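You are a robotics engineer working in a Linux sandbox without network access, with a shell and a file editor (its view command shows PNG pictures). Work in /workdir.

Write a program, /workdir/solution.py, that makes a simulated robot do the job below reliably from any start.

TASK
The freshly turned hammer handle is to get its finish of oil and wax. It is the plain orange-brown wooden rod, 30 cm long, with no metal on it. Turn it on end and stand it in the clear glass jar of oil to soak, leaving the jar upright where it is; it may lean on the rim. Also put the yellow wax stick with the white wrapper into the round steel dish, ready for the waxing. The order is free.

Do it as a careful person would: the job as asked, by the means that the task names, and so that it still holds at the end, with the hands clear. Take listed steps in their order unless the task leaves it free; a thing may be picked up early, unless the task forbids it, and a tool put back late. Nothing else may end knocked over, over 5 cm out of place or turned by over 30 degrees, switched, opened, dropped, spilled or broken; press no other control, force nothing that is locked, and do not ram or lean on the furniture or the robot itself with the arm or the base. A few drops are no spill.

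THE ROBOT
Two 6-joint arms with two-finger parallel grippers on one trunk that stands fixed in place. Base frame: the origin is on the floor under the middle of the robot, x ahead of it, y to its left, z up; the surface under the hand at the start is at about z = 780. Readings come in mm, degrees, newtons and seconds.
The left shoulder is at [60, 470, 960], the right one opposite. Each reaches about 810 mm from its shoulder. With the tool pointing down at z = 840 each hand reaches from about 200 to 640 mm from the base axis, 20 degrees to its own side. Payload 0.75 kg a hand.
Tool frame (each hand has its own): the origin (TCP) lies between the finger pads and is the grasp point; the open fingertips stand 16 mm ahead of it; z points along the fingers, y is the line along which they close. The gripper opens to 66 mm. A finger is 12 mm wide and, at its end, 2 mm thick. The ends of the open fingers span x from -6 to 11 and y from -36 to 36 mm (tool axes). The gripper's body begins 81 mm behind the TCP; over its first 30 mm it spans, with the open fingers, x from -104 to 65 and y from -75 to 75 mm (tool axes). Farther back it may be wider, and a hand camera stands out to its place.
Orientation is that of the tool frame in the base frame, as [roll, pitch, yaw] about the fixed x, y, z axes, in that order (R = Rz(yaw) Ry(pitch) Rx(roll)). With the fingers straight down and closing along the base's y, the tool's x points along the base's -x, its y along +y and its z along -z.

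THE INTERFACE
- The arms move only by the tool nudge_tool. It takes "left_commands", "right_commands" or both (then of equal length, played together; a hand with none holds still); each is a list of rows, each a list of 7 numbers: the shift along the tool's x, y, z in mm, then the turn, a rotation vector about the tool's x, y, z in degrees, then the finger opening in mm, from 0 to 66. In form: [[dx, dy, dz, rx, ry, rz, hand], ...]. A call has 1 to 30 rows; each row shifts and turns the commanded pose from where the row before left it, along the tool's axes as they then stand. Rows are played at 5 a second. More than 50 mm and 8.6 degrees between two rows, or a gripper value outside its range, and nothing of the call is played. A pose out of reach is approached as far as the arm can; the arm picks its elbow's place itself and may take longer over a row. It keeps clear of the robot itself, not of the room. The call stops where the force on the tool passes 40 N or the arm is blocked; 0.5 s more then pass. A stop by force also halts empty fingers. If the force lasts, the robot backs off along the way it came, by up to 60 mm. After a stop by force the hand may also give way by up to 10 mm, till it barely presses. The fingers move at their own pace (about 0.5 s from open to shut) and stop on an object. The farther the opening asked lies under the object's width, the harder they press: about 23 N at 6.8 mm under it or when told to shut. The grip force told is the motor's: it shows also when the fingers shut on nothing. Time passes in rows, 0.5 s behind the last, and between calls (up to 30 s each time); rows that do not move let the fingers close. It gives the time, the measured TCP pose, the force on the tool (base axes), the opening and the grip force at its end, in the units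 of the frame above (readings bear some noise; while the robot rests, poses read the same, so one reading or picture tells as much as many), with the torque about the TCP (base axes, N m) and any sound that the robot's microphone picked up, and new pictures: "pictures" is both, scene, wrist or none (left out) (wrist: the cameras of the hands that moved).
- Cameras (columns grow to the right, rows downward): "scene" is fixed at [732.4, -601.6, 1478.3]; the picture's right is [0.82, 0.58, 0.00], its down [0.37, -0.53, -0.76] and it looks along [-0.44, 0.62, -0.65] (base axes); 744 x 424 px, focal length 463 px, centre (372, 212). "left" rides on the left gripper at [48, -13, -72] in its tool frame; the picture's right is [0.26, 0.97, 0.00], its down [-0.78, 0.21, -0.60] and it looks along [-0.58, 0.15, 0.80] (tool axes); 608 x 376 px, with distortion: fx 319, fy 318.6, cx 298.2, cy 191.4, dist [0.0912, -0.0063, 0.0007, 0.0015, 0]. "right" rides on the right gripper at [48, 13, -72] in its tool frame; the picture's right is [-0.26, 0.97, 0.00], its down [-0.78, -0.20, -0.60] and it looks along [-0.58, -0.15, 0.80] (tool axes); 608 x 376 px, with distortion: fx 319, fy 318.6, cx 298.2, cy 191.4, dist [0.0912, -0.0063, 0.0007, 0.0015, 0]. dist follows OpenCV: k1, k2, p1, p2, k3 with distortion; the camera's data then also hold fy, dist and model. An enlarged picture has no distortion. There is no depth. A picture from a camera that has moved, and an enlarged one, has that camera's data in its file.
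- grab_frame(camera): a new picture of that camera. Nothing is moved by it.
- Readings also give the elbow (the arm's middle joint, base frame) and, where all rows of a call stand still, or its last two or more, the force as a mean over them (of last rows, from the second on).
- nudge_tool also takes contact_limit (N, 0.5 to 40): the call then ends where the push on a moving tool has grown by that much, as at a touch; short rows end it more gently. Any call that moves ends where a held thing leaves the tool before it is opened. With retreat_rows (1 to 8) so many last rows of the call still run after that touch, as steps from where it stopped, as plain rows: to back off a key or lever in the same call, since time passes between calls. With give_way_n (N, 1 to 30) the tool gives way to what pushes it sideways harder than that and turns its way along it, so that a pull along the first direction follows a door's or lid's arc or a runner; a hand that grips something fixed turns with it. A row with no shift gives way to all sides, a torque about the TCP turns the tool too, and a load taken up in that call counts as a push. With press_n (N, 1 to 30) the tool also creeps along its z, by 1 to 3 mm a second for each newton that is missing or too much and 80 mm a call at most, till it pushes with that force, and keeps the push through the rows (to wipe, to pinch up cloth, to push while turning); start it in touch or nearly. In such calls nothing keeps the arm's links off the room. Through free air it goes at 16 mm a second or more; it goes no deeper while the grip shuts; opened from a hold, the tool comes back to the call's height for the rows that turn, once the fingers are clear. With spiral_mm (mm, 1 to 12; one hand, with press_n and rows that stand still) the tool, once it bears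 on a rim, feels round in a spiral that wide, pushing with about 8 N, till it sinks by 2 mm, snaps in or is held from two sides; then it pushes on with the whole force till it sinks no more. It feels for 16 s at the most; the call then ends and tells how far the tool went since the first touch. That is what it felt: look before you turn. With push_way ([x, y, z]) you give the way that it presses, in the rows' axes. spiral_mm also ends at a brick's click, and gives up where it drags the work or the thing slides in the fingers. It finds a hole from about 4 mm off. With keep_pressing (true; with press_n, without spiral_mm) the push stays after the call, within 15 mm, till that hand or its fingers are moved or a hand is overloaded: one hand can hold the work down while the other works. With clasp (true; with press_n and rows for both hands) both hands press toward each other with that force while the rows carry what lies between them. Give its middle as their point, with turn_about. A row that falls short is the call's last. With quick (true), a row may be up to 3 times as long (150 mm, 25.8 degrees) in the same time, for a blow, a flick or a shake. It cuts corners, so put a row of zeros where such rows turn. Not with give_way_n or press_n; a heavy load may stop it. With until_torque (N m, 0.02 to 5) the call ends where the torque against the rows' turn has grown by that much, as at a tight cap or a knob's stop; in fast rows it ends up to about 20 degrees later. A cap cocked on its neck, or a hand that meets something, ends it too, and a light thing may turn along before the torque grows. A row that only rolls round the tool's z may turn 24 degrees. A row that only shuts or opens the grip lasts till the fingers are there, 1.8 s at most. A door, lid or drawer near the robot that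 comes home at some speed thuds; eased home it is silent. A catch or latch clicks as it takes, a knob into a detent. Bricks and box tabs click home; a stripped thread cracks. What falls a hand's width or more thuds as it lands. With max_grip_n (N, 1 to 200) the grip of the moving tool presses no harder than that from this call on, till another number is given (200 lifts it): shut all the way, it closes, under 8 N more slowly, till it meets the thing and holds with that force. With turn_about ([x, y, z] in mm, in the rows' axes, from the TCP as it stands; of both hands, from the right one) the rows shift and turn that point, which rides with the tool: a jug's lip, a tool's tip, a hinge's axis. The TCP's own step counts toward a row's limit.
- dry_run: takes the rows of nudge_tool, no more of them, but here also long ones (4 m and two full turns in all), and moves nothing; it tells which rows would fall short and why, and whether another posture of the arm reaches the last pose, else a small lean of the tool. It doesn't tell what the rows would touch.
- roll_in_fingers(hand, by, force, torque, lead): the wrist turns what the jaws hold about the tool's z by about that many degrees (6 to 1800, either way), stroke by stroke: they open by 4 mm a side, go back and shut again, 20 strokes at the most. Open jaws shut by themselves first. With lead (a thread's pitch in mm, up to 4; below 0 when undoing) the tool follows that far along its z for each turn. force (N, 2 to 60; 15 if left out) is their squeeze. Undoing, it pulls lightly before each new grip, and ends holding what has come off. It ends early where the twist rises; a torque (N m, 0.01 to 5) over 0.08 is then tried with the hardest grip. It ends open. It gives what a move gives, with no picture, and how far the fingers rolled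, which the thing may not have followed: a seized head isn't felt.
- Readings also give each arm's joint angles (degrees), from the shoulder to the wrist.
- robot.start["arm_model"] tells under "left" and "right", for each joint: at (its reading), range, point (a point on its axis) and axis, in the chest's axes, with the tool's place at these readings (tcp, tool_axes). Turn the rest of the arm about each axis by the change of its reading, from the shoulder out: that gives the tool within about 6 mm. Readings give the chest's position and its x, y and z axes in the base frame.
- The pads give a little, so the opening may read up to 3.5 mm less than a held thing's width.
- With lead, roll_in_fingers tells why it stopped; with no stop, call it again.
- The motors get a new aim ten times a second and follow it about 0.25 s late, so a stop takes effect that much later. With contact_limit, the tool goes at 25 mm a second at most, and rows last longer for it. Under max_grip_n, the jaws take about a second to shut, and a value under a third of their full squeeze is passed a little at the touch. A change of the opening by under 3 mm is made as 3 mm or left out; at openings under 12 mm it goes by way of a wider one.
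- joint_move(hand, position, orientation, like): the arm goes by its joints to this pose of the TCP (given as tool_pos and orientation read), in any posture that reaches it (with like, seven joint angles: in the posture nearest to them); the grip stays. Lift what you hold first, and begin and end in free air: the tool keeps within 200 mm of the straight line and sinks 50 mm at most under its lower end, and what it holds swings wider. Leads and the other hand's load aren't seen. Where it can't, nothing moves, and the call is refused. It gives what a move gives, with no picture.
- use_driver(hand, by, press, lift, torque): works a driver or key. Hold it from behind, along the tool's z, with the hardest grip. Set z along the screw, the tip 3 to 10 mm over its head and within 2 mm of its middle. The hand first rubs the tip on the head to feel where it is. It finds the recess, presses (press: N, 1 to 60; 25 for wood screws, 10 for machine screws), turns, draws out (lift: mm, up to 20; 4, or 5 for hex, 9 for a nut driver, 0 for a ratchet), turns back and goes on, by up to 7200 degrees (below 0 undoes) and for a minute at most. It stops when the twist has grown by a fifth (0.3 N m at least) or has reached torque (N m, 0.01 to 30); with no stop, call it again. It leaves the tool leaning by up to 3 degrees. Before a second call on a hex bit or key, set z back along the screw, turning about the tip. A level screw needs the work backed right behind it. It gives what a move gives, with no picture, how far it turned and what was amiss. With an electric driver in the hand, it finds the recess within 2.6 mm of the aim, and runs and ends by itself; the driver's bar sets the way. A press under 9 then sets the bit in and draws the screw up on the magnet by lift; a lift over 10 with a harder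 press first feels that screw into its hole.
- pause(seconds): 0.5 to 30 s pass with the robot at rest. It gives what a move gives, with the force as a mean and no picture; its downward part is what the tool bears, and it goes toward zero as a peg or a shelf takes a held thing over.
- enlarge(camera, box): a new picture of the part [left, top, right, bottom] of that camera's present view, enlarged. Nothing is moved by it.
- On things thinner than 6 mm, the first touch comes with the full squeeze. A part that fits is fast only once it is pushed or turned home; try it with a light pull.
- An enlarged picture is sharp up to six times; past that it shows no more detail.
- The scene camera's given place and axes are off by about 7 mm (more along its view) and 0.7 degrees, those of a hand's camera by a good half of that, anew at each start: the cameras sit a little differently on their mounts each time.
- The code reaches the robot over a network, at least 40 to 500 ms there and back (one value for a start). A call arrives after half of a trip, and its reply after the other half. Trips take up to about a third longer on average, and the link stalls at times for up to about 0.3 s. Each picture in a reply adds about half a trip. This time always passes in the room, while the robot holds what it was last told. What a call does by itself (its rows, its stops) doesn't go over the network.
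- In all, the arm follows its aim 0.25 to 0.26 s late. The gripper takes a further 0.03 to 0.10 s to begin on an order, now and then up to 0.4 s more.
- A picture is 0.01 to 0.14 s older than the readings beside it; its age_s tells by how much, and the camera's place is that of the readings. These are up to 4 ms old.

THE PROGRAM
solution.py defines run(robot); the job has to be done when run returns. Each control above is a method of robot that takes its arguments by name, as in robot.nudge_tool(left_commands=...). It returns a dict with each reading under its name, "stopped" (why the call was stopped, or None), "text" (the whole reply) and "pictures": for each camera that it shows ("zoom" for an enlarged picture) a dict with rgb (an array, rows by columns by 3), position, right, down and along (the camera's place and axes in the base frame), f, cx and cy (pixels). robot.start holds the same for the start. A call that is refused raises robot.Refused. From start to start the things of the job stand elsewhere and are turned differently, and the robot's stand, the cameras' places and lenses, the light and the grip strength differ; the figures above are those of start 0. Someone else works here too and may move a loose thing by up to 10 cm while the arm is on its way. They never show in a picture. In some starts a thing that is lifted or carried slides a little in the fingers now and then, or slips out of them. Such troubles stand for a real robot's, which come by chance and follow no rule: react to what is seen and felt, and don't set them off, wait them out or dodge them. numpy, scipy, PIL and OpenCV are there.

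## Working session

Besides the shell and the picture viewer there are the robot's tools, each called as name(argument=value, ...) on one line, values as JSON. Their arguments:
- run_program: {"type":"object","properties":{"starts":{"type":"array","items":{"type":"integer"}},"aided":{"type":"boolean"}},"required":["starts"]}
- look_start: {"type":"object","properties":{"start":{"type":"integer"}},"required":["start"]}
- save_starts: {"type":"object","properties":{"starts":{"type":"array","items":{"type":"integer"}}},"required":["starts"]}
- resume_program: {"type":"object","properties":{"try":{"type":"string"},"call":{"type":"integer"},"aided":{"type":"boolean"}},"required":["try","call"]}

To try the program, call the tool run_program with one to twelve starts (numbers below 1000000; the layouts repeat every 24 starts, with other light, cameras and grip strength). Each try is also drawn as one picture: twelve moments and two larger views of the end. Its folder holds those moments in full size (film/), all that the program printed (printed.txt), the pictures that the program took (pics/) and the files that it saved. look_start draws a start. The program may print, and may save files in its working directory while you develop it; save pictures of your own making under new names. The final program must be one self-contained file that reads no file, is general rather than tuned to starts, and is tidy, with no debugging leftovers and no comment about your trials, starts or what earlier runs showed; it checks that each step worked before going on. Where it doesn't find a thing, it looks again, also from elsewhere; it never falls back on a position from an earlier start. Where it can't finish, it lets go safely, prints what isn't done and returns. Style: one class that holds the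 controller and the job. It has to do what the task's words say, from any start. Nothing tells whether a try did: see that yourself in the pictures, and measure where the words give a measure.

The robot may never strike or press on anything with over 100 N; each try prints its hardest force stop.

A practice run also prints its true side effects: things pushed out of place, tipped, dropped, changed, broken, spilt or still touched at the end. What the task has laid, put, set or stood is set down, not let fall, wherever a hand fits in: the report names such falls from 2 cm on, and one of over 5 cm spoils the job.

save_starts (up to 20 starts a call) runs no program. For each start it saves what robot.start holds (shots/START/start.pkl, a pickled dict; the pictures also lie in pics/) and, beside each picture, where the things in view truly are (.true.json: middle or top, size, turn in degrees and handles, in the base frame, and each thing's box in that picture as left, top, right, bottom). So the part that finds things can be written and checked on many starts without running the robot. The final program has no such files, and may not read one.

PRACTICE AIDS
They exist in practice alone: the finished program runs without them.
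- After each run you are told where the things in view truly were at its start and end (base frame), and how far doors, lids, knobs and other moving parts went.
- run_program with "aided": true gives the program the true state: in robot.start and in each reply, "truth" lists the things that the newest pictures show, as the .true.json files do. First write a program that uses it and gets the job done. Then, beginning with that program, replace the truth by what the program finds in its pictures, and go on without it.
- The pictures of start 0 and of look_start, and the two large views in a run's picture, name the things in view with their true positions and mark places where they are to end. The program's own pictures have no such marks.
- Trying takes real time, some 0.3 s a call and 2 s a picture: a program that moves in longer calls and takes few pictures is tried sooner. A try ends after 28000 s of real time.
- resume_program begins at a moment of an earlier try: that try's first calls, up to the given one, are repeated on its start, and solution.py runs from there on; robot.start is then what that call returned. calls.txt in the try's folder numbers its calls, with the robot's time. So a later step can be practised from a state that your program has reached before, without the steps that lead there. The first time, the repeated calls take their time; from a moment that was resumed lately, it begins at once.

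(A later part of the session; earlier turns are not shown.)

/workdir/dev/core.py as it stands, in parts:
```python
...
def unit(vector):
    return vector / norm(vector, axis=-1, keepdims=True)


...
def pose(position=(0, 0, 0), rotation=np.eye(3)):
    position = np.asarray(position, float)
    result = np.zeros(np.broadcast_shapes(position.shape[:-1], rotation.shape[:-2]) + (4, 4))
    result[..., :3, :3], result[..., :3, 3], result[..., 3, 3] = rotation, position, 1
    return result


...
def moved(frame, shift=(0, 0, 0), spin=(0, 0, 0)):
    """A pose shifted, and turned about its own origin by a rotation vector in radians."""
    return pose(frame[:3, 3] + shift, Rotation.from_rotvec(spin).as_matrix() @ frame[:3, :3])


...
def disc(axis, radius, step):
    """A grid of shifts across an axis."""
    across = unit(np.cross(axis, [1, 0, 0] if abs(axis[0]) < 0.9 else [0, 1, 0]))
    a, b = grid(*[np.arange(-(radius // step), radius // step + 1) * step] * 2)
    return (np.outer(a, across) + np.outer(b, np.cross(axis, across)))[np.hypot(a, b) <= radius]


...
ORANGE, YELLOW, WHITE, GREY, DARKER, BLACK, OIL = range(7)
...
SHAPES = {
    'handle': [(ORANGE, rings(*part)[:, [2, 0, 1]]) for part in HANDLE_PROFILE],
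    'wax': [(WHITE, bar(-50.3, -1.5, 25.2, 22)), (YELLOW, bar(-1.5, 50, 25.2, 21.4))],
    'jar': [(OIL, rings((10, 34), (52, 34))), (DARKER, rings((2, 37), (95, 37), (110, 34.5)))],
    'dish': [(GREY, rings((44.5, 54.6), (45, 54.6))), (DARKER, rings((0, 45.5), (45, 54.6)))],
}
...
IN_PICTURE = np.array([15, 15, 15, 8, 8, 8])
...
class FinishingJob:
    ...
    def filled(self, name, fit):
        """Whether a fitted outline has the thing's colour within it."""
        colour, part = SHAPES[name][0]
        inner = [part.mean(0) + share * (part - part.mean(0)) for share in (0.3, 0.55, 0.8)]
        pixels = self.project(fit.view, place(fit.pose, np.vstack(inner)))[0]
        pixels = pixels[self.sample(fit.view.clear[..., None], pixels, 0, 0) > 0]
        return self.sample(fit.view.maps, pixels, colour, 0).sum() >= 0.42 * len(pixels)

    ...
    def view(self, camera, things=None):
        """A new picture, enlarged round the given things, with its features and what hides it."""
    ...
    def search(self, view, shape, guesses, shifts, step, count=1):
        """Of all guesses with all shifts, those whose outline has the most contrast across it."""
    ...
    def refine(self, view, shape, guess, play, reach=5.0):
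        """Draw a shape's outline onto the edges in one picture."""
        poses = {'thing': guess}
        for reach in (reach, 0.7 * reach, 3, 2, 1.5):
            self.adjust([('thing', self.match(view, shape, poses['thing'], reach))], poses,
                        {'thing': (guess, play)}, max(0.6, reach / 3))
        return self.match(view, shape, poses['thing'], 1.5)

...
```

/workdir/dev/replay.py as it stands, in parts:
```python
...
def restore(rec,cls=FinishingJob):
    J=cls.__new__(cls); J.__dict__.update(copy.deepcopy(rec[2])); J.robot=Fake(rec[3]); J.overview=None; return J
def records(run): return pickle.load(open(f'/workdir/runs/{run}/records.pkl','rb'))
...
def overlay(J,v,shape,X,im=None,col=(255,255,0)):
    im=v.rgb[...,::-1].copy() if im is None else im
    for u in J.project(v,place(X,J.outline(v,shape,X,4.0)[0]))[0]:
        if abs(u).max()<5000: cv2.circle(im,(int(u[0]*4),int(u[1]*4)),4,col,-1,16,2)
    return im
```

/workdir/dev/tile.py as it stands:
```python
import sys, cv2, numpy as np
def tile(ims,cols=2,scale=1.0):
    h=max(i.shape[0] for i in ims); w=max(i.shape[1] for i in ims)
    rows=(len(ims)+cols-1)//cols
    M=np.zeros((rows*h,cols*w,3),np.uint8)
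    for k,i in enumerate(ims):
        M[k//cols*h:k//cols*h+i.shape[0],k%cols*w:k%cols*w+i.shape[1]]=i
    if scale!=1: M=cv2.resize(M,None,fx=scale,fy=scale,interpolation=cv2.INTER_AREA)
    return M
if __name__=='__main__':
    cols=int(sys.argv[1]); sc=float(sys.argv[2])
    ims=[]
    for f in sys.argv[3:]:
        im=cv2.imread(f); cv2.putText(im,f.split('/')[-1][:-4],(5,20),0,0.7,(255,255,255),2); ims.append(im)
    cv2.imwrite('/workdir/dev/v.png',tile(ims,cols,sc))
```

View /workdir/dev/v.png

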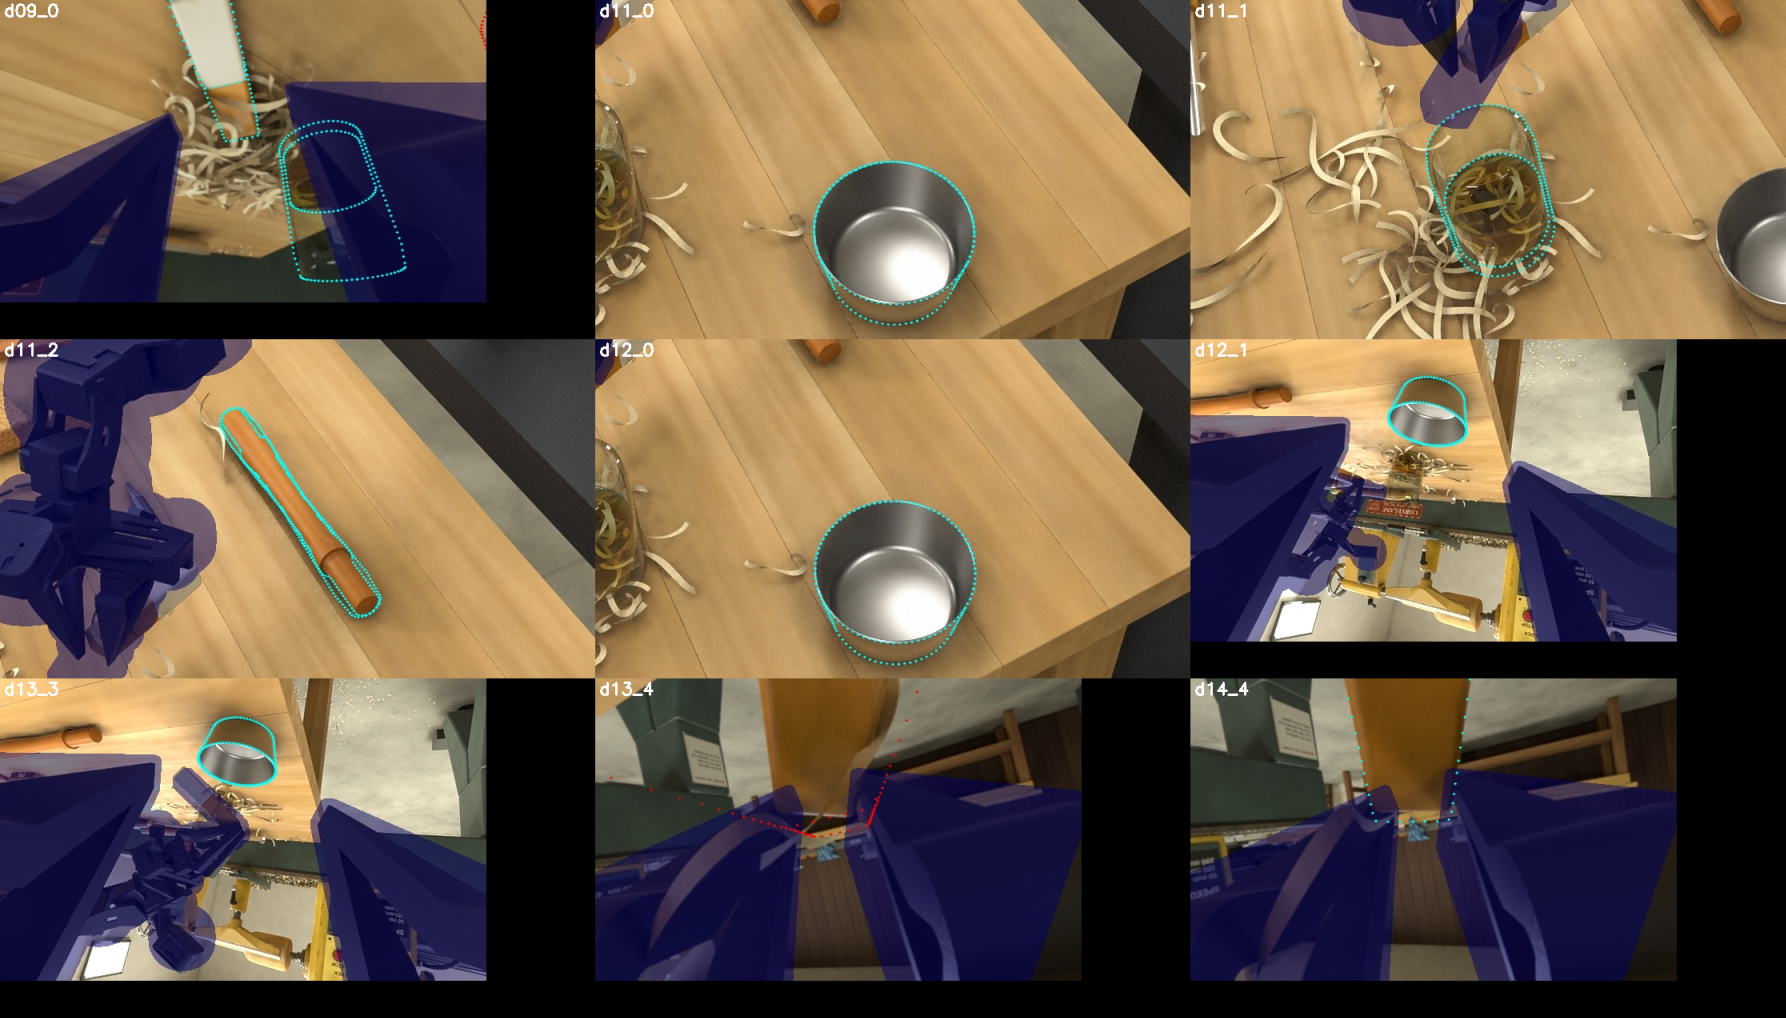

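```bash
cd /workdir; grep -n "SETBACK" runs/028_start143/log.txt runs/028_start137/log.txt; awk '/^GRASP wax/{p=1} p{print} /SETBACK/{exit}' runs/028_start143/log.txt | cut -c1-200 | tail -48
```

```text
runs/028_start143/log.txt:82:SETBACK RuntimeError('the wax would not line up with the dish')
runs/028_start137/log.txt:137:SETBACK RuntimeError('the handle caught on something on its way down')
[12] #36 look({'dish': 18}, ['scene', 'left'], False) -> True: s:d 0.78/1.00 l:d 0.90/1.00
      bias l [ 2.6 -6.9 -5.9] [-1.1 -1.9  1.8] r [-0.9 10.3 -1.1] [ 1.2 -6.4 -4.1]
      held [13.  -0.   6.3] axis [-94.5  -0.   32.6] rel [ 218.9 -267.8   64.3] dir [ 82.  -57.3   0.9]
   #37 swing r [ 67.2  40.3  57.7 -22.9  52.2  61.6] -> [-0.1  1.1 -0.1  0.3  0.3  0.4] at [362.6 103.  933.8] gap 24.3 t 49.8
   #38 swing r [ 74.4  48.6  54.3 -33.   38.   52.1] -> [-0.1 -1.6  0.7  0.6  0.8  0.1] at [309.2 180.4 922.4] gap 24.3 t 51.0
[13] #41 look({'wax': 60, 'dish': 18}, ['scene', 'left', 'right'], False) -> True: s:w 0.68/0.32 s:d 0.77/0.81 l:w 0.82/0.65 l:d 0.90/1.00 r:w 0.16/0.84 r:d 0.06/0.27
      bias l [ 4.2 -2.7 -9.5] [-0.4 -3.1  2.1] r [-4.9 14.4 -1. ] [ 0.2 -6.4 -3.7]
      held [11.3  0.   0.8] axis [-94.3  -0.   33.1] rel [ -0.    4.5 133.9] dir [60.  56.8 56.3]
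      berth [58.6 58.6 55.9] cost [4.3 4.3]
   #42 push r [ 5.7  1.7 -0.2] [-1.6 -1.1  0.3] got [1.7 3.8 0.7] [-1.  -1.5  1.3] F [ -7.8 -28.8  -0.4] gap 24.2 z 923.2
   #43 push r [ 3.2 -2.1  0. ] [-0.  0. -0.] got [ 4.7 -1.5 -0.1] [-0.2 -0.1 -0. ] F [ -6.4 -24.   -0.5] gap 24.2 z 923.1
[14] #46 look({'wax': 60, 'dish': 18}, ['scene', 'left', 'right'], False) -> True: s:w 0.56/0.26 s:d 0.76/0.81 l:w 0.83/0.65 l:d 0.91/1.00 r:w 0.25/0.79 r:d 0.00/0.00
      bias l [  2.8  -3.  -11.3] [-0.8 -3.5  2.1] r [-4.5 14.  -1. ] [ 0.7 -6.4 -2.9]
      held [12.5 -0.   0.2] axis [-94.1  -0.   33.7] rel [  6.2   5.6 134.4] dir [58.7 58.4 56.1]
      berth [58.6 58.6 55.9] cost [3.9 3.9]
   #47 push r [ -0.3   0.1 -67.2] [-0. -0. -0.] got [  1.8   1.2 -60.1] [ 0.6 -0.3 -0.2] F [1.  5.6 5.6] gap 24.2 z 863.0
[15] #50 look({'wax': 24, 'dish': 18}, ['scene', 'left', 'right'], False) -> True: s:w 0.62/0.30 s:d 0.73/0.72 l:w 0.62/0.60 l:d 0.90/0.61 r:w 0.50/0.40 r:d 0.20/0.27
      bias l [ -1.3  -3.7 -10.8] [-1.6 -3.7  1.8] r [-2.3 17.6  5.9] [ 0.7 -1.2 -5.2]
      held [20.2  0.  -2.7] axis [-92.2   0.   38.6] rel [ 5.2  4.6 78.2] dir [60.9 65.5 44.7]
      berth [60.6 60.6 51.5] cost [5.1 5.1]
   #51 push r [  1.7   1.3 -11.9] [ 4.  -2.2 -1.4] got [  3.1   0.8 -11.6] [ 4.2 -2.3 -1.8] F [1.  5.3 5.2] gap 24.2 z 858.3
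[16] #54 look({'wax': 24, 'dish': 18}, ['scene', 'left', 'right'], False) -> True: s:w 0.54/0.22 s:d 0.82/0.69 l:w 0.50/0.68 l:d 0.90/0.65 r:w 0.61/0.34 r:d 0.00/0.00
      bias l [ -1.7  -3.  -10.4] [-1.8 -3.7  2.7] r [-14.1   8.8   4.3] [ 1.  -4.7 -4.4]
      held [12.7 -0.  11.1] axis [-96.1  -0.   27.5] rel [ 8.7  9.8 62.1] dir [54.4 51.6 66.1]
      berth [51.7 51.7 68.2] cost [2.1 2.1]
   #55 push r [-7.6 -8.6 10. ] [ 0.8 -1.5  1.1] got [ -7.2 -11.3 -15.2] [-1.1 -0.9  1.2] F [ 5.9 24.1 -7.6] gap 24.2 z 841.5
   #56 push r [ 0.1  4.6 24.4] [ 0. -0. -0.] got [-3.7  0.9  9.6] [-1.4  0.6  0.1] F [  0.9  -2.6 -10.3] gap 24.2 z 851.1
   #57 push r [ 3.3  1.8 15.6] [ 3.2 -1.1 -0.2] got [ 4.2  5.7 21.9] [ 3.8 -1.4 -0.2] F [ 5.5 25.  -8.9] gap 24.2 z 873.0
   #58 push r [-1.3 -4.6  0. ] [-0.  0.  0.] got [-0.7 -4.8 -0.2] [-0. -0.  0.] F [ 6.  24.8 -8.4] gap 24.2 z 872.8
[17] #61 look({'wax': 24, 'dish': 18}, ['scene', 'left', 'right'], False) -> True: s:w 0.88/0.35 s:d 0.77/0.77 l:w 0.63/0.67 l:d 0.88/0.63 r:w 0.46/0.41 r:d 0.36/0.18
      bias l [ -2.2  -4.6 -10.4] [-1.5 -3.5  1. ] r [-13.9   8.5   4.3] [-0.2 -4.7 -6.2]
      held [13.6 -0.   7. ] axis [-90.4   0.   42.8] rel [ 1.7  1.7 79.9] dir [55.9 60.9 56.3]
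      berth [56.5 56.5 60.2] cost [4.8 4.8]
   #62 push r [2.4 2.1 1.7] [ 2.5 -1.3 -1.9] got [3.  2.8 9.5] [ 2.9 -1.5 -1.7] F [ 4.2  8.6 -4.2] gap 24.2 z 882.3
   #63 push r [ -0.9  -1.  -20.2] [-0.  0. -0.] got [1.3 1.3 2.6] [ 1.9 -0.7 -0.3] F [1.4 5.7 2.9] gap 24.2 z 884.9
   #64 push r [ -2.7  -4.2 -21.8] [-0.  0.  0.] got [ -2.4  -5.2 -17.6] [ 0.2 -0.1 -0. ] F [0.  3.8 4.8] gap 24.2 z 867.3
   #65 push r [ 0.5  3.2 -1.4] [-2.5  1.   0.1] got [-2.7  1.2 -9. ] [-2.9  1.4  0.7] F [ -4.8 -21.2   5.8] gap 24.2 z 858.3
   #66 push r [3.3 2.6 0. ] [ 0. -0. -0.] got [1. 3. 0.] [ 0.1 -0.1  0.2] F [ -4.7 -21.7   5.7] gap 24.2 z 858.3
   #67 push r [ 2.1 -0.4  0. ] [ 0. -0. -0.] got [ 1.9 -0.5  0.1] [ 0.   0.  -0.2] F [ -3.9 -15.3   4. ] gap 24.2 z 858.4
[18] #70 look({'wax': 24, 'dish': 18}, ['scene', 'left', 'right'], False) -> True: s:w 0.86/0.35 s:d 0.78/0.74 l:w 0.52/0.73 l:d 0.90/0.64 r:w 0.71/0.39 r:d 0.49/0.27
      bias l [ -3.9  -2.5 -12.4] [-1.5 -4.4  0.1] r [-8.5 15.9  2.5] [ 0.1 -5.8 -5.3]
      held [17.3  0.   2.8] axis [-94.1  -0.   33.9] rel [ 5.4  8.7 62.6] dir [52.3 50.9 68.4]
      berth [49.1 49.1 71.9] cost [2.7 2.7]
   #71 push r [-6.2 -9.3 11.3] [ 1.6 -2.4  0.2] got [ -3.4  -9.7 -13.4] [-0.2 -1.8  0.1] F [  7.5  22.2 -10.6] gap 24.2 z 843.2
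   #72 push r [-2.1  2.3 23.7] [ 0. -0.  0.] got [-2.5 -0.9 15.2] [-0.8  0.2 -0. ] F [ 1.3 -0.6 -9.6] gap 24.2 z 858.4
   #73 push r [-0.3  1.3  9.5] [ 2.6 -0.9  0.1] got [ 1.1  4.3 16.1] [ 2.9 -1.  -0.3] F [ 7.  22.7 -9.8] gap 24.2 z 874.5
   #74 push r [-1.4 -3.5  0. ] [-0.  0.  0.] got [-1.  -3.4  0.6] [ 0.1 -0.1  0. ] F [  7.1  22.  -10.4] gap 24.2 z 875.1
SETBACK RuntimeError('the wax would not line up with the dish')
```

```bash
cd /workdir; n=$(grep -n "SETBACK" runs/028_start137/log.txt | head -1 | cut -d: -f1); sed -n "$((n-36)),$((n+45))p" runs/028_start137/log.txt | cut -c1-190
```

```text
[23] #98 refresh() -> False: s:d 0.70/1.00 s:j 0.59/1.00
   #98 fingers l 66.0 -> 65.9 0.0
   #99 swing l [38.8  7.6 96.  -2.9 39.2  3.9] -> [-0.2 -2.   0.6  0.3  0.8 -0.3] at [ 453.2  130.  1021.6] gap 65.9 t 116.8
[24] #101 look({'jar': 18}, ['scene', 'left'], False) -> True: s:j 0.60/1.00 l:j 0.71/0.43
      bias l [ 11.5 -31.   11.1] [-0.7 -6.9 -3.1] r [  2.4 -23.4  -0.7] [ 2.2 -0.1 -1. ]
      held [14.3  0.   2.2] axis [ 98.4  -0.  -17.8] rel [-223.7 -222.    73.5] dir [ -1.8 100.    0.6]
   refused joint_move it found no way there; nothing moved
   #101 swing r [ 39.1  42.9  55.9 -16.  -16.   31.6] -> [  5.5 -14.8  34.1   6.6  83.3 106.8] at [ 397.1 -205.3  857.7] gap 23.8 t 116.8
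   #103 follow r [ 39.1  42.9  55.9 -16.  -16.   31.6] -> [ 0.2 -2.   0.3 -0.5  0.6  1. ] at [ 622.9  -15.4 1136. ] gap 23.8 True
   #104 swing r [ 41.7  50.2  50.4 -14.6 -22.2  15.2] -> [-0.1 -1.6  1.1 -0.4  0.8  0.6] at [ 614.6   22.3 1097.6] gap 23.8 t 129.5
[25] #106 look({'handle': 60, 'jar': 18}, ['scene', 'left'], False) -> True: s:h 0.93/0.83 s:j 0.64/0.88 l:h 0.82/0.64 l:j 0.71/0.37
      bias l [  3.2 -29.    6. ] [-2.1 -8.1 -0.5] r [ 22.3 -43.4  -0.7] [ 3.1 -0.2  4.3]
      held [-11.   -0.    3.1] axis [ 98.7   0.  -15.8] rel [ 15.4 -27.4 329.5] dir [ -4.9   9.  -99.5]
      berth [  -0.   -0. -100.] cost [295.    8.7]
   #107 push r [-14.8  26.4 -44.5] [-5.2 -2.8  0.1] got [-15.2  25.4 -39.8] [-5.  -3.4 -0. ] F [-8.2 -9.7  3. ] gap 23.8 z 1057.8
[26] #109 look({'handle': 60, 'jar': 18}, ['scene', 'left'], False) -> True: s:h 0.98/0.74 s:j 0.64/0.87 l:h 0.82/0.72 l:j 0.72/0.38
      bias l [  6.2 -32.4   5.8] [-2.4 -7.6  0.6] r [ 25.3 -46.4  -0.7] [ 3.2 -0.2  4.6]
      held [-10.2  -0.    1.7] axis [ 98.6   0.  -16.5] rel [  1.7  -5.2 289.1] dir [   0.2    0.2 -100. ]
      berth [  -0.   -0. -100.] cost [390.6  10.1]
   #110 push r [-2.   4.9  0. ] [-0.  0.  0.] got [-2.7  5.1 -5.3] [-0.3 -0.   0.4] F [-21.2 -21.3   1.1] gap 23.8 z 1052.5
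[27] #112 look({'handle': 60, 'jar': 18}, ['scene', 'left'], False) -> True: s:h 0.98/0.72 s:j 0.63/0.87 l:h 0.80/0.70 l:j 0.70/0.37
      bias l [ 13.5 -37.6   6. ] [-2.5 -6.6  1. ] r [ 26.8 -47.8  -0.7] [ 3.2 -0.2  4.8]
      held [-12.5  -0.    1.3] axis [ 98.7   0.  -16.3] rel [ -0.2  -1.7 286.3] dir [   0.    0. -100.]
      berth [  -0.   -0. -100.] cost [430.3  12.5]
   #113 push r [  0.2   1.7 -41.3] [-0.  0. -0.] got [  0.5   1.3 -32.2] [ 0.7 -0.6  0. ] F [4.  2.7 3.9] gap 23.8 z 1020.3
[28] #115 look({'handle': 24, 'jar': 18}, ['scene', 'left'], False) -> True: s:h 0.96/0.71 s:j 0.59/0.80 l:h 0.81/0.76 l:j 0.57/0.32
      bias l [ 17.1 -40.3   6.8] [-2.7 -5.7  1.3] r [ 26.  -47.   -0.7] [ 3.3 -0.2  5.2]
      held [-14.8   0.    2.5] axis [ 98.7   0.  -16.4] rel [ -0.1   0.3 256.8] dir [   0.5    1.8 -100. ]
      berth [  -0.   -0. -100.] cost [403.3  14.5]
SET DOWN
   #116 push r [ -0.7  -2.9 -28. ] [-0.  0. -0.] got [ -2.6  -1.5 -26.5] [ 0.1 -0.1  0.1] F [5.7 5.8 4.3] gap 23.8 z 993.8
   #117 push r [  1.7  -1.6 -28. ] [-0.  0. -0.] got [  0.1  -1.2 -30.3] [-0.1  0.2  0.2] F [-4.5 -3.8  4.4] gap 24.2 z 963.5
   #118 push r [ -0.  -0. -20.] [0. 0. 0.] got [-0.3 -0.2 -9. ] [ 0.7 -0.7  0. ] F [-16.5 -16.5  10.9] gap 24.2 z 954.5
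   #119 push r [ -0.  -0. -20.] [0. 0. 0.] got [ 0.4  0.4 -0.5] [ 1.5 -1.5  0.1] F [-13.1 -13.4  16.1] gap 24.2 z 954.0
   #120 push r [ -0.  -0. -20.] [0. 0. 0.] got [ 0.3  0.7 -0.6] [ 1.3 -1.3 -0. ] F [-12.1 -12.   20.9] gap 24.2 z 953.4
   #121 push r [ 0.  0. 16.] [0. 0. 0.] got [0.2 0.  0.2] [-0.5  0.4 -0.1] F [16.5 17.3  8.2] gap 24.2 z 953.6
SETBACK RuntimeError('the handle caught on something on its way down')
   #122 push r [  2.7   1.  136.7] [-3.3  2.8 -0.3] got [ 5.3  3.  57.1] [-8.8  8.1 -0.4] F [ -3.2  -2.9 -10.4] gap 23.8 z 1010.7
   #123 push r [-2.6 -2.  79.6] [ 5.5 -5.4  0.1] got [ 2.1  1.8 81. ] [ 5.3 -5.   0.1] F [-1.1 -1.5 -9.7] gap 23.8 z 1091.7
PUT
[29] #125 refresh() -> False: s:j 0.54/0.95
SPOT True 2.1
LAY [380. -80.] [-50.  -86.6]
   #126 swing l [ 14.2 -29.6 111.7   1.7 104.   -9.2] -> [ 0.2 -0.8 -0.2 -0.3 -0.2  0.1] at [ 249.2  380.6 1103.3] gap 65.9 t 163.5
   #127 swing r [ 47.7  38.9  58.5 -10.3  12.6   4.4] -> [-0.2  1.3 -0.1 -0.7  0.   0.7] at [ 579.4   10.3 1034.3] gap 23.8 t 165.4
   #128 swing r [ 54.3  32.6  83.4   5.   55.4 -13.7] -> [-0.2  0.7 -0.1 -0.  -0.3  0. ] at [374.2 -93.5 845.8] gap 23.8 t 167.1
SET DOWN
   #129 push r [ -0.  -0. -20.] [0. 0. 0.] got [-0.2  0.9 -4.7] [ 0.8 -0.7 -0.1] F [6.  8.5 2.1] gap 23.8 z 841.1
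   #130 push r [ -0.  -0. -20.] [0. 0. 0.] got [  0.9   0.5 -13.3] [ 0.5 -0.6 -0.1] F [3.  4.  5.1] gap 23.8 z 827.8
   #131 push r [ -0.  -0. -20.] [0. 0. 0.] got [ -0.4  -0.2 -20.9] [-0.   0.1  0. ] F [1.5 0.2 4.5] gap 23.8 z 806.9
   #132 push r [-0. -0. -7.] [0. 0. 0.] got [ 0.4  0.7 -6. ] [ 0.  -0.1 -0. ] F [-0.3 -1.1  6.2] gap 23.8 z 800.9
   #133 push r [-0. -0. -7.] [0. 0. 0.] got [0.8 1.7 0.2] [ 0.5 -0.3  0. ] F [ 1.7  1.9 11.6] gap 23.8 z 801.1
   #134 push r [ 0.   0.  11.2] [0. 0. 0.] got [-1.  -1.2  0.1] [-0.4  0.3  0. ] F [-0.2 -2.2  0.8] gap 23.8 z 801.2
   #135 fingers r 58 -> 57.7 0.1
   #136 push r [ 0.  0. 70.] [0. 0. 0.] got [-4.  -5.1 50.4] [-1.9  1.4  0.3] F [-1.8 -3.3 -9.8] gap 57.7 z 851.0
   #137 push r [ 4.   5.1 19.6] [ 1.9 -1.4 -0.3] got [ 4.1  5.6 19.6] [ 1.9 -1.3 -0.5] F [ 2.1  1.6 -6.2] gap 57.7 z 870.6
   #138 swing r [ 36.8 -27.2 108.4   3.3  98.5   7.1] -> [ 0.1 -1.  -0.3  0.2 -0.1 -0.5] at [ 248.2 -380.1 1104.7] gap 57.7 t 182.5
[30] #140 in_vessel('scene', 'wax', 0) -> True: s:w 0.54/1.00 s:w 0.76/1.00 s:w 0.77/1.00
[31] #146 find('jar', None) -> None: s:j 0.59/1.00 s:j 0.60/1.00 s:j 0.41/1.00 s:j 0.19/1.00 s:j 0.07/0.92
      at [620.6  30.5 780. ] [100.   0.   0.] False
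[32] #148 find('handle', None) -> None: s:h 0.90/1.00 s:h 0.50/1.00 s:h 0.31/1.00 s:h 0.39/1.00
      at [349.7 -85.5 796.3] [-39.6 -91.8   0. ] False
GRASP handle right at -15 tilt -10 lean 0 x1.0 flip 0 0.2s
   #148 fingers r 58 -> 57.7 0.1
   #149 swing r [ 52.4  17.   94.8   5.7  51.7 -16. ] -> [-0.3 -2.1  0.8 -0.1  0.5  0.2] at [346.8 -97.1 929.9] gap 57.7 t 189.2
[33] #152 refresh() -> False: s:d 0.73/1.00 s:j 0.58/1.00 s:h 0.90/1.00 s:h 0.50/1.00
   #153 push r [ -1.3   1.7 -53.9] [-4.6  3.5  0.3] got [ -1.5   2.6 -53.9] [-4.4  3.4  0.5] F [ -9. -14.   0.] gap 57.7 z 876.0
[34] #154 look({'handle': 17.5}, ['right'], True) -> True: r:h 0.82/0.59 r:d 0.57/0.98 r:j 0.10/0.04
      bias l [ -4.5 -29.7 -10.3] [ 0.1  0.3 -0.6] r [  1.8 -19.5  -2.5] [ 1.3  1.  -1.7]
   #155 push r [ 15.6  29.9 -46.8] [-1.7  0.6 -0.4] got [ 15.8  30.3 -47.5] [-1.8  0.5 -0.2] F [-11.7 -15.9   1.2] gap 57.7 z 835.3
[35] #156 look({'handle': 17.5}, ['right'], True) -> True: r:h 0.83/0.65 r:d 0.66/0.64 r:j 0.00/0.01
      bias l [ -4.5 -29.7 -10.3] [ 0.1  0.3 -0.6] r [  3.2 -28.2  -0.9] [-0.7  0.7 -0.9]
   #157 push r [ -1.    8.6 -35.9] [-1.1 -1.7 -0.2] got [ -1.3   8.7 -35.5] [-1.1 -1.7 -0.3] F [ -9.9 -16.2   3.3] gap 57.7 z 801.4
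   #158 fingers r 0 -> 24.2 33.3
   #159 push r [ 0.2 -0.4 54.5] [0.1 0.  0.1] got [-2.9 -4.4 30.3] [-2.1  1.5  0.1] F [ -0.5  -1.5 -10.3] gap 24.2 z 831.8
   #160 push r [ 3.1  4.  24.2] [ 2.1 -1.5  0. ] got [ 3.6  5.1 24.4] [ 2.2 -1.5  0. ] F [ -1.1  -1.6 -10.4] gap 24.2 z 856.2
PUT
[36] #162 refresh() -> False: s:d 0.73/1.00 s:j 0.58/1.00
   #162 fingers l 66.0 -> 65.9 0.1
   #163 swing l [ 40.3  -3.1 103.7  -4.1  42.3   5.8] -> [-0.2 -2.1  0.8  0.4  0.5 -0.4] at [ 406.2  156.3 1048.6] gap 65.9 t 203.6
[37] #165 look({'jar': 18}, ['scene', 'left'], False) -> True: s:j 0.59/1.00 l:j 0.64/0.95
      bias l [ -4.9 -31.5  -6.2] [-2.6 -1.   1.7] r [  3.2 -28.2  -0.9] [-0.7  0.7 -0.9]
```

```bash
cd /workdir; ls runs/028_start137/d2[4-9]*; python3 dev/tile.py 3 0.85 runs/028_start137/d24_1.jpg runs/028_start137/d25_1.jpg runs/028_start137/d25_3.jpg runs/028_start137/d28_1.jpg runs/028_start137/d28_2.jpg runs/028_start137/d28_3.jpg; sed -n 1,20p runs/028_start137/log.txt | cut -c1-200
```

```text
runs/028_start137/d24_0.jpg
runs/028_start137/d24_1.jpg
runs/028_start137/d25_0.jpg
runs/028_start137/d25_1.jpg
runs/028_start137/d25_2.jpg
runs/028_start137/d25_3.jpg
runs/028_start137/d26_0.jpg
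runs/028_start137/d26_1.jpg
runs/028_start137/d26_2.jpg
runs/028_start137/d26_3.jpg
runs/028_start137/d27_0.jpg
runs/028_start137/d27_1.jpg
runs/028_start137/d27_2.jpg
runs/028_start137/d27_3.jpg
runs/028_start137/d28_0.jpg
runs/028_start137/d28_1.jpg
runs/028_start137/d28_2.jpg
runs/028_start137/d28_3.jpg
runs/028_start137/d29_0.jpg
[0] #1 calibrate('left',) -> None: l:f 0.88/0.55
[1] #2 calibrate('right',) -> None: r:f 0.87/0.66
[2] #4 find('dish', None) -> None: s:d 0.82/1.00
      at [414.7 141.2 780. ] [100.   0.   0.] False
[3] #6 find('wax', None) -> None: s:w 0.98/1.00 s:w 0.19/1.00 s:w 0.16/1.00 s:w 0.15/1.00 s:w 0.14/1.00
      at [ 519.3 -109.3  791. ] [-97.6  21.8   0. ] False
[4] #10 find('jar', None) -> None: s:j 0.58/1.00 s:j 0.17/1.00 s:j 0.14/1.00 s:j 0.21/1.00
      at [620.7  30.1 780. ] [100.   0.   0.] False
[5] #12 find('handle', None) -> None: s:h 0.89/1.00 s:h 0.55/1.00 s:h 0.20/1.00 s:h 0.23/1.00
      at [ 395.4 -187.4  796.3] [ -1.7 100.    0. ] False
[6] #13 look({}, ['left'], True) -> True: l:d 0.85/1.00 l:w 0.00/0.05 l:j 0.70/1.00 l:h 0.58/0.28
      bias l [ -4.5 -29.7 -10.3] [ 0.1  0.3 -0.6] r [0. 0. 0.] [0. 0. 0.]
[7] #14 look({}, ['right'], True) -> True: r:d 0.32/0.15 r:w 0.94/1.00 r:j 0.86/0.53 r:h 0.97/0.76
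      bias l [ -4.5 -29.7 -10.3] [ 0.1  0.3 -0.6] r [  7.2 -11.7  -9.3] [ 1.5  2.3 -1.5]
GRASP wax right at -20 tilt -20 lean 0 x1.0 flip 0 6.9s
   #15 swing l [ 17.3 -28.7 107.5  -0.1 100.9  -8.4] -> [ 0.3 -0.8 -0.4 -0.   0.   0.3] at [ 248.6  379.4 1105. ] gap 65.9 t 16.8
   #16 fingers r 44 -> 44.1 0.0
   #17 swing r [ 47.1  35.8  63.7 -19.4  65.1  68.2] -> [-0.  -2.   0.8  0.7  0.3 -0.7] at [ 498.2 -103.1  940.9] gap 44.1 t 20.0
[8] #21 refresh() -> False: s:d 0.84/1.00 s:w 0.99/1.00 s:w 0.17/1.00 s:j 0.57/1.00 s:h 0.93/0.74 s:h 0.64/0.64
   #22 push r [  1.6  -1.9 -64.3] [-4.   3.7  0.4] got [  1.9  -2.2 -64.1] [-4.2  3.3  0.3] F [ -9.6 -10.1   0.8] gap 44.1 z 876.8
```

View /workdir/dev/v.png

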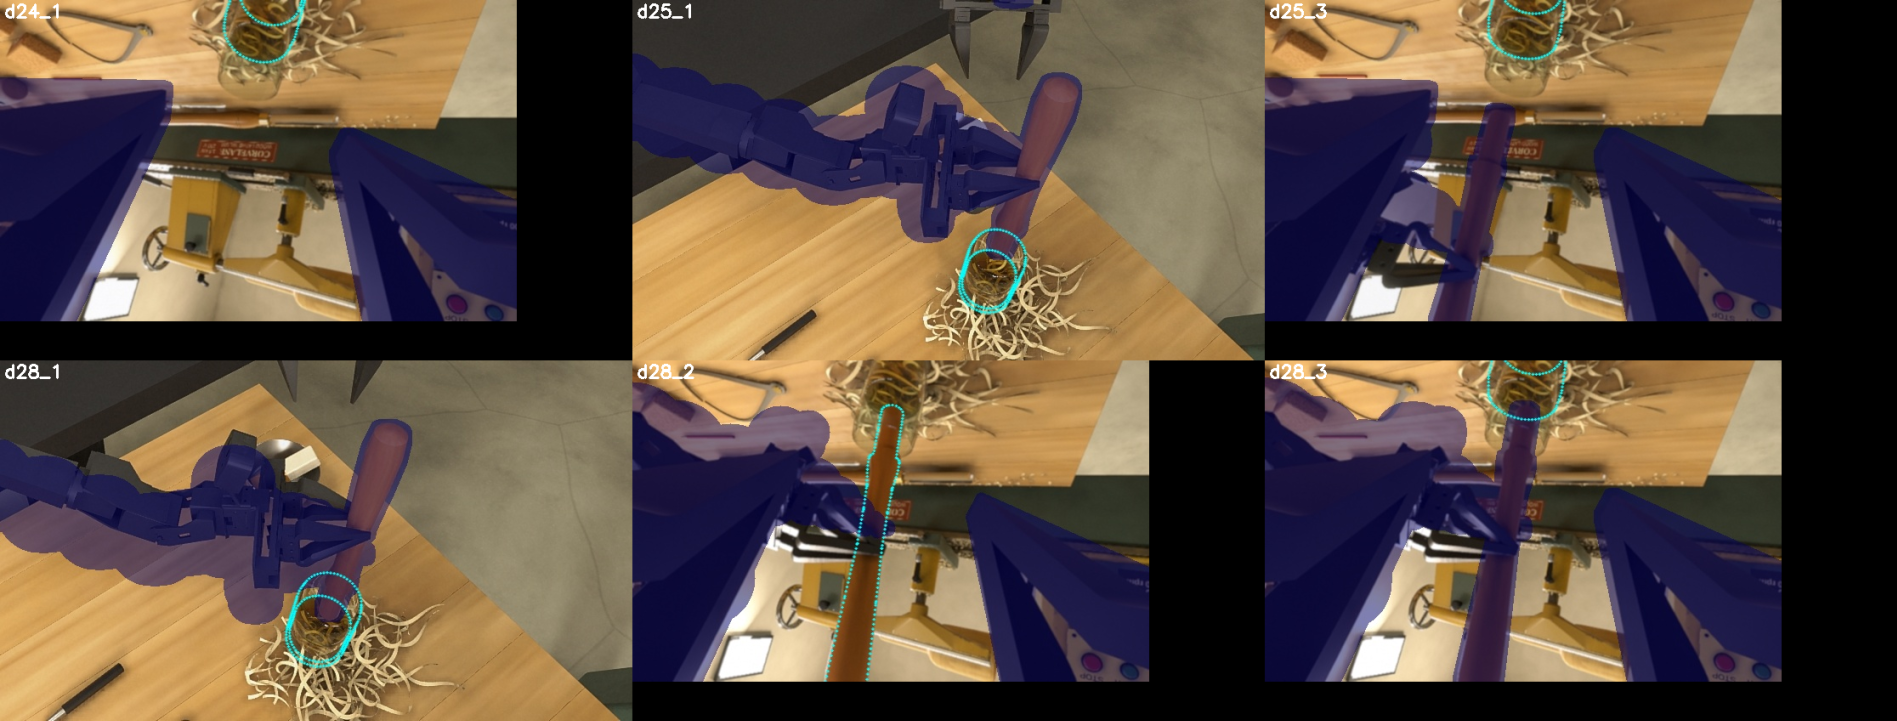

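```bash
cd /workdir; cat dev/replay.py; cat dev/build.sh; cat dev/desc.py; ls runs/*/records.pkl | sed 's/_start.*//' | uniq -c
```

```text
import sys,pickle,copy,glob,time,numpy as np,cv2
from core import *
import core
from tile import tile
np.set_printoptions(precision=2,suppress=True,linewidth=200)
class Fake:
    Refused=KeyError
    def __init__(s,pics): s.pics=list(pics)
    def enlarge(s,**k):
        p=dict(s.pics.pop(0)); p['rgb']=cv2.imdecode(p['rgb'],1); return {'pictures':{'zoom':p}}
def restore(rec,cls=FinishingJob):
    J=cls.__new__(cls); J.__dict__.update(copy.deepcopy(rec[2])); J.robot=Fake(rec[3]); J.overview=None; return J
def records(run): return pickle.load(open(f'/workdir/runs/{run}/records.pkl','rb'))
def runs(pat): return sorted(p.split('/')[-2] for p in glob.glob(f'/workdir/runs/{pat}/records.pkl'))
def overlay(J,v,shape,X,im=None,col=(255,255,0)):
    im=v.rgb[...,::-1].copy() if im is None else im
    for u in J.project(v,place(X,J.outline(v,shape,X,4.0)[0]))[0]:
        if abs(u).max()<5000: cv2.circle(im,(int(u[0]*4),int(u[1]*4)),4,col,-1,16,2)
    return im
#!/bin/bash
cd /workdir/dev
if [ "$1" = final ]; then cp core.py ../solution.py; elif [ "$1" = fault ]; then cat core.py wrap.py fault.py > ../solution.py; else cat core.py wrap.py > ../solution.py; fi
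python3 -c "import ast;ast.parse(open('/workdir/solution.py').read())"
import re,sys,glob
for d in sys.argv[1:]:
  for f in sorted(glob.glob(f'runs/{d}_*/log.txt')):
    L=open(f).read().split('\n')
    for i,l in enumerate(L):
        if re.search(r'fingers [lr] 0 ->',l):
            j=i-1; P=[]
            while 'push' in L[j] or 'stopped' in L[j]:
                if 'push' in L[j]:
                    v=[[float(x) for x in g.split()] for g in re.findall(r'\[([^\]]*)\]',L[j])]
                    P.insert(0,f'{v[0][2]:.0f}/{v[2][2]:.0f}(F{v[4][2]:.0f})')
                j-=1
            g=[x for x in L[:i] if x.startswith('GRASP')][-1].split()
            b=L[j].split(' r ' if ' r ' in l else 'bias l')
            tw=re.findall(r'\[([^\]]*)\]',L[j]); tw=tw[3] if 'fingers r' in l else tw[1]
            print(f.split('/')[1][4:],g[1][0],g[2][0],'t',g[6],'l',g[8],'f',g[11],'tw',tw,'|',' '.join(P),'| gap',l.split()[-2])
      1 runs/006
      6 runs/007
     12 runs/008
     12 runs/011
     12 runs/012
     12 runs/018
     12 runs/019
     12 runs/021
     12 runs/022
     12 runs/023
     12 runs/024
     12 runs/025
      1 runs/026
      8 runs/027
     12 runs/028
```

```bash
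cd /workdir/dev; cat > an1.py <<'E'
from replay import *
# list distinct optima for vessel fits in watcher pictures
def optima(J,view,name,slack,count=5):
    guesses=[J.things[name]]; ray=guesses[0][:3,3]-view.pose[:3,3]; sight=unit(ray)
    if not J.arms[view.camera].located: slack+=min(0.12*norm(ray),45)
    guesses=[moved(g,spin=sight*np.radians(a)) for g in guesses for a in np.linspace(-1,1,7)*min(9,slack/4)]
    shifts=disc(sight,slack,3.0); out=[]
    for _ in range(count):
        if not len(shifts): break
        g=J.search(view,SHAPES[name],guesses,shifts,3.0)[0]; d=g[:3,3]-J.things[name][:3,3]
        f=J.refine(view,SHAPES[name],g,IN_PICTURE); f.d=d; f.filled=J.filled(name,f); out.append(f)
        shifts=shifts[norm(shifts-d,axis=1)>15]
    return out
if __name__=='__main__':
    R=records(sys.argv[1]); rec=R[int(sys.argv[2])]; J=restore(rec); wanted,cams,_=rec[1]
    views=[J.view(c,{n:J.things[n] for n in wanted} if c=='scene' else None) for c in cams]
    v=views[1]; ims=[]
    for f in optima(J,v,'jar',18,4):
        print(f.d,round(norm(f.d)),round(f.score,2),round(f.seen,2),f.filled); ims.append(overlay(J,v,SHAPES['jar'],f.pose)[:200,180:440])
    ims.append(overlay(J,v,SHAPES['jar'],J.things['jar'])[:200,180:440]); ims.append(np.uint8(np.dstack([v.maps[...,OIL]]*3)*255)[:200,180:440])
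    cv2.imwrite('v.png',tile(ims,3,2))
E
python3 an1.py 028_start137 24
```

```text
[-35.11  19.15 -41.49] 58 0.71 0.43 True
[-16.39  -8.67 -10.31] 21 0.61 0.77 True
[-25.75  30.59 -38.93] 56 0.68 0.48 False
[-44.48   5.05 -42.68] 62 0.72 0.43 True
```

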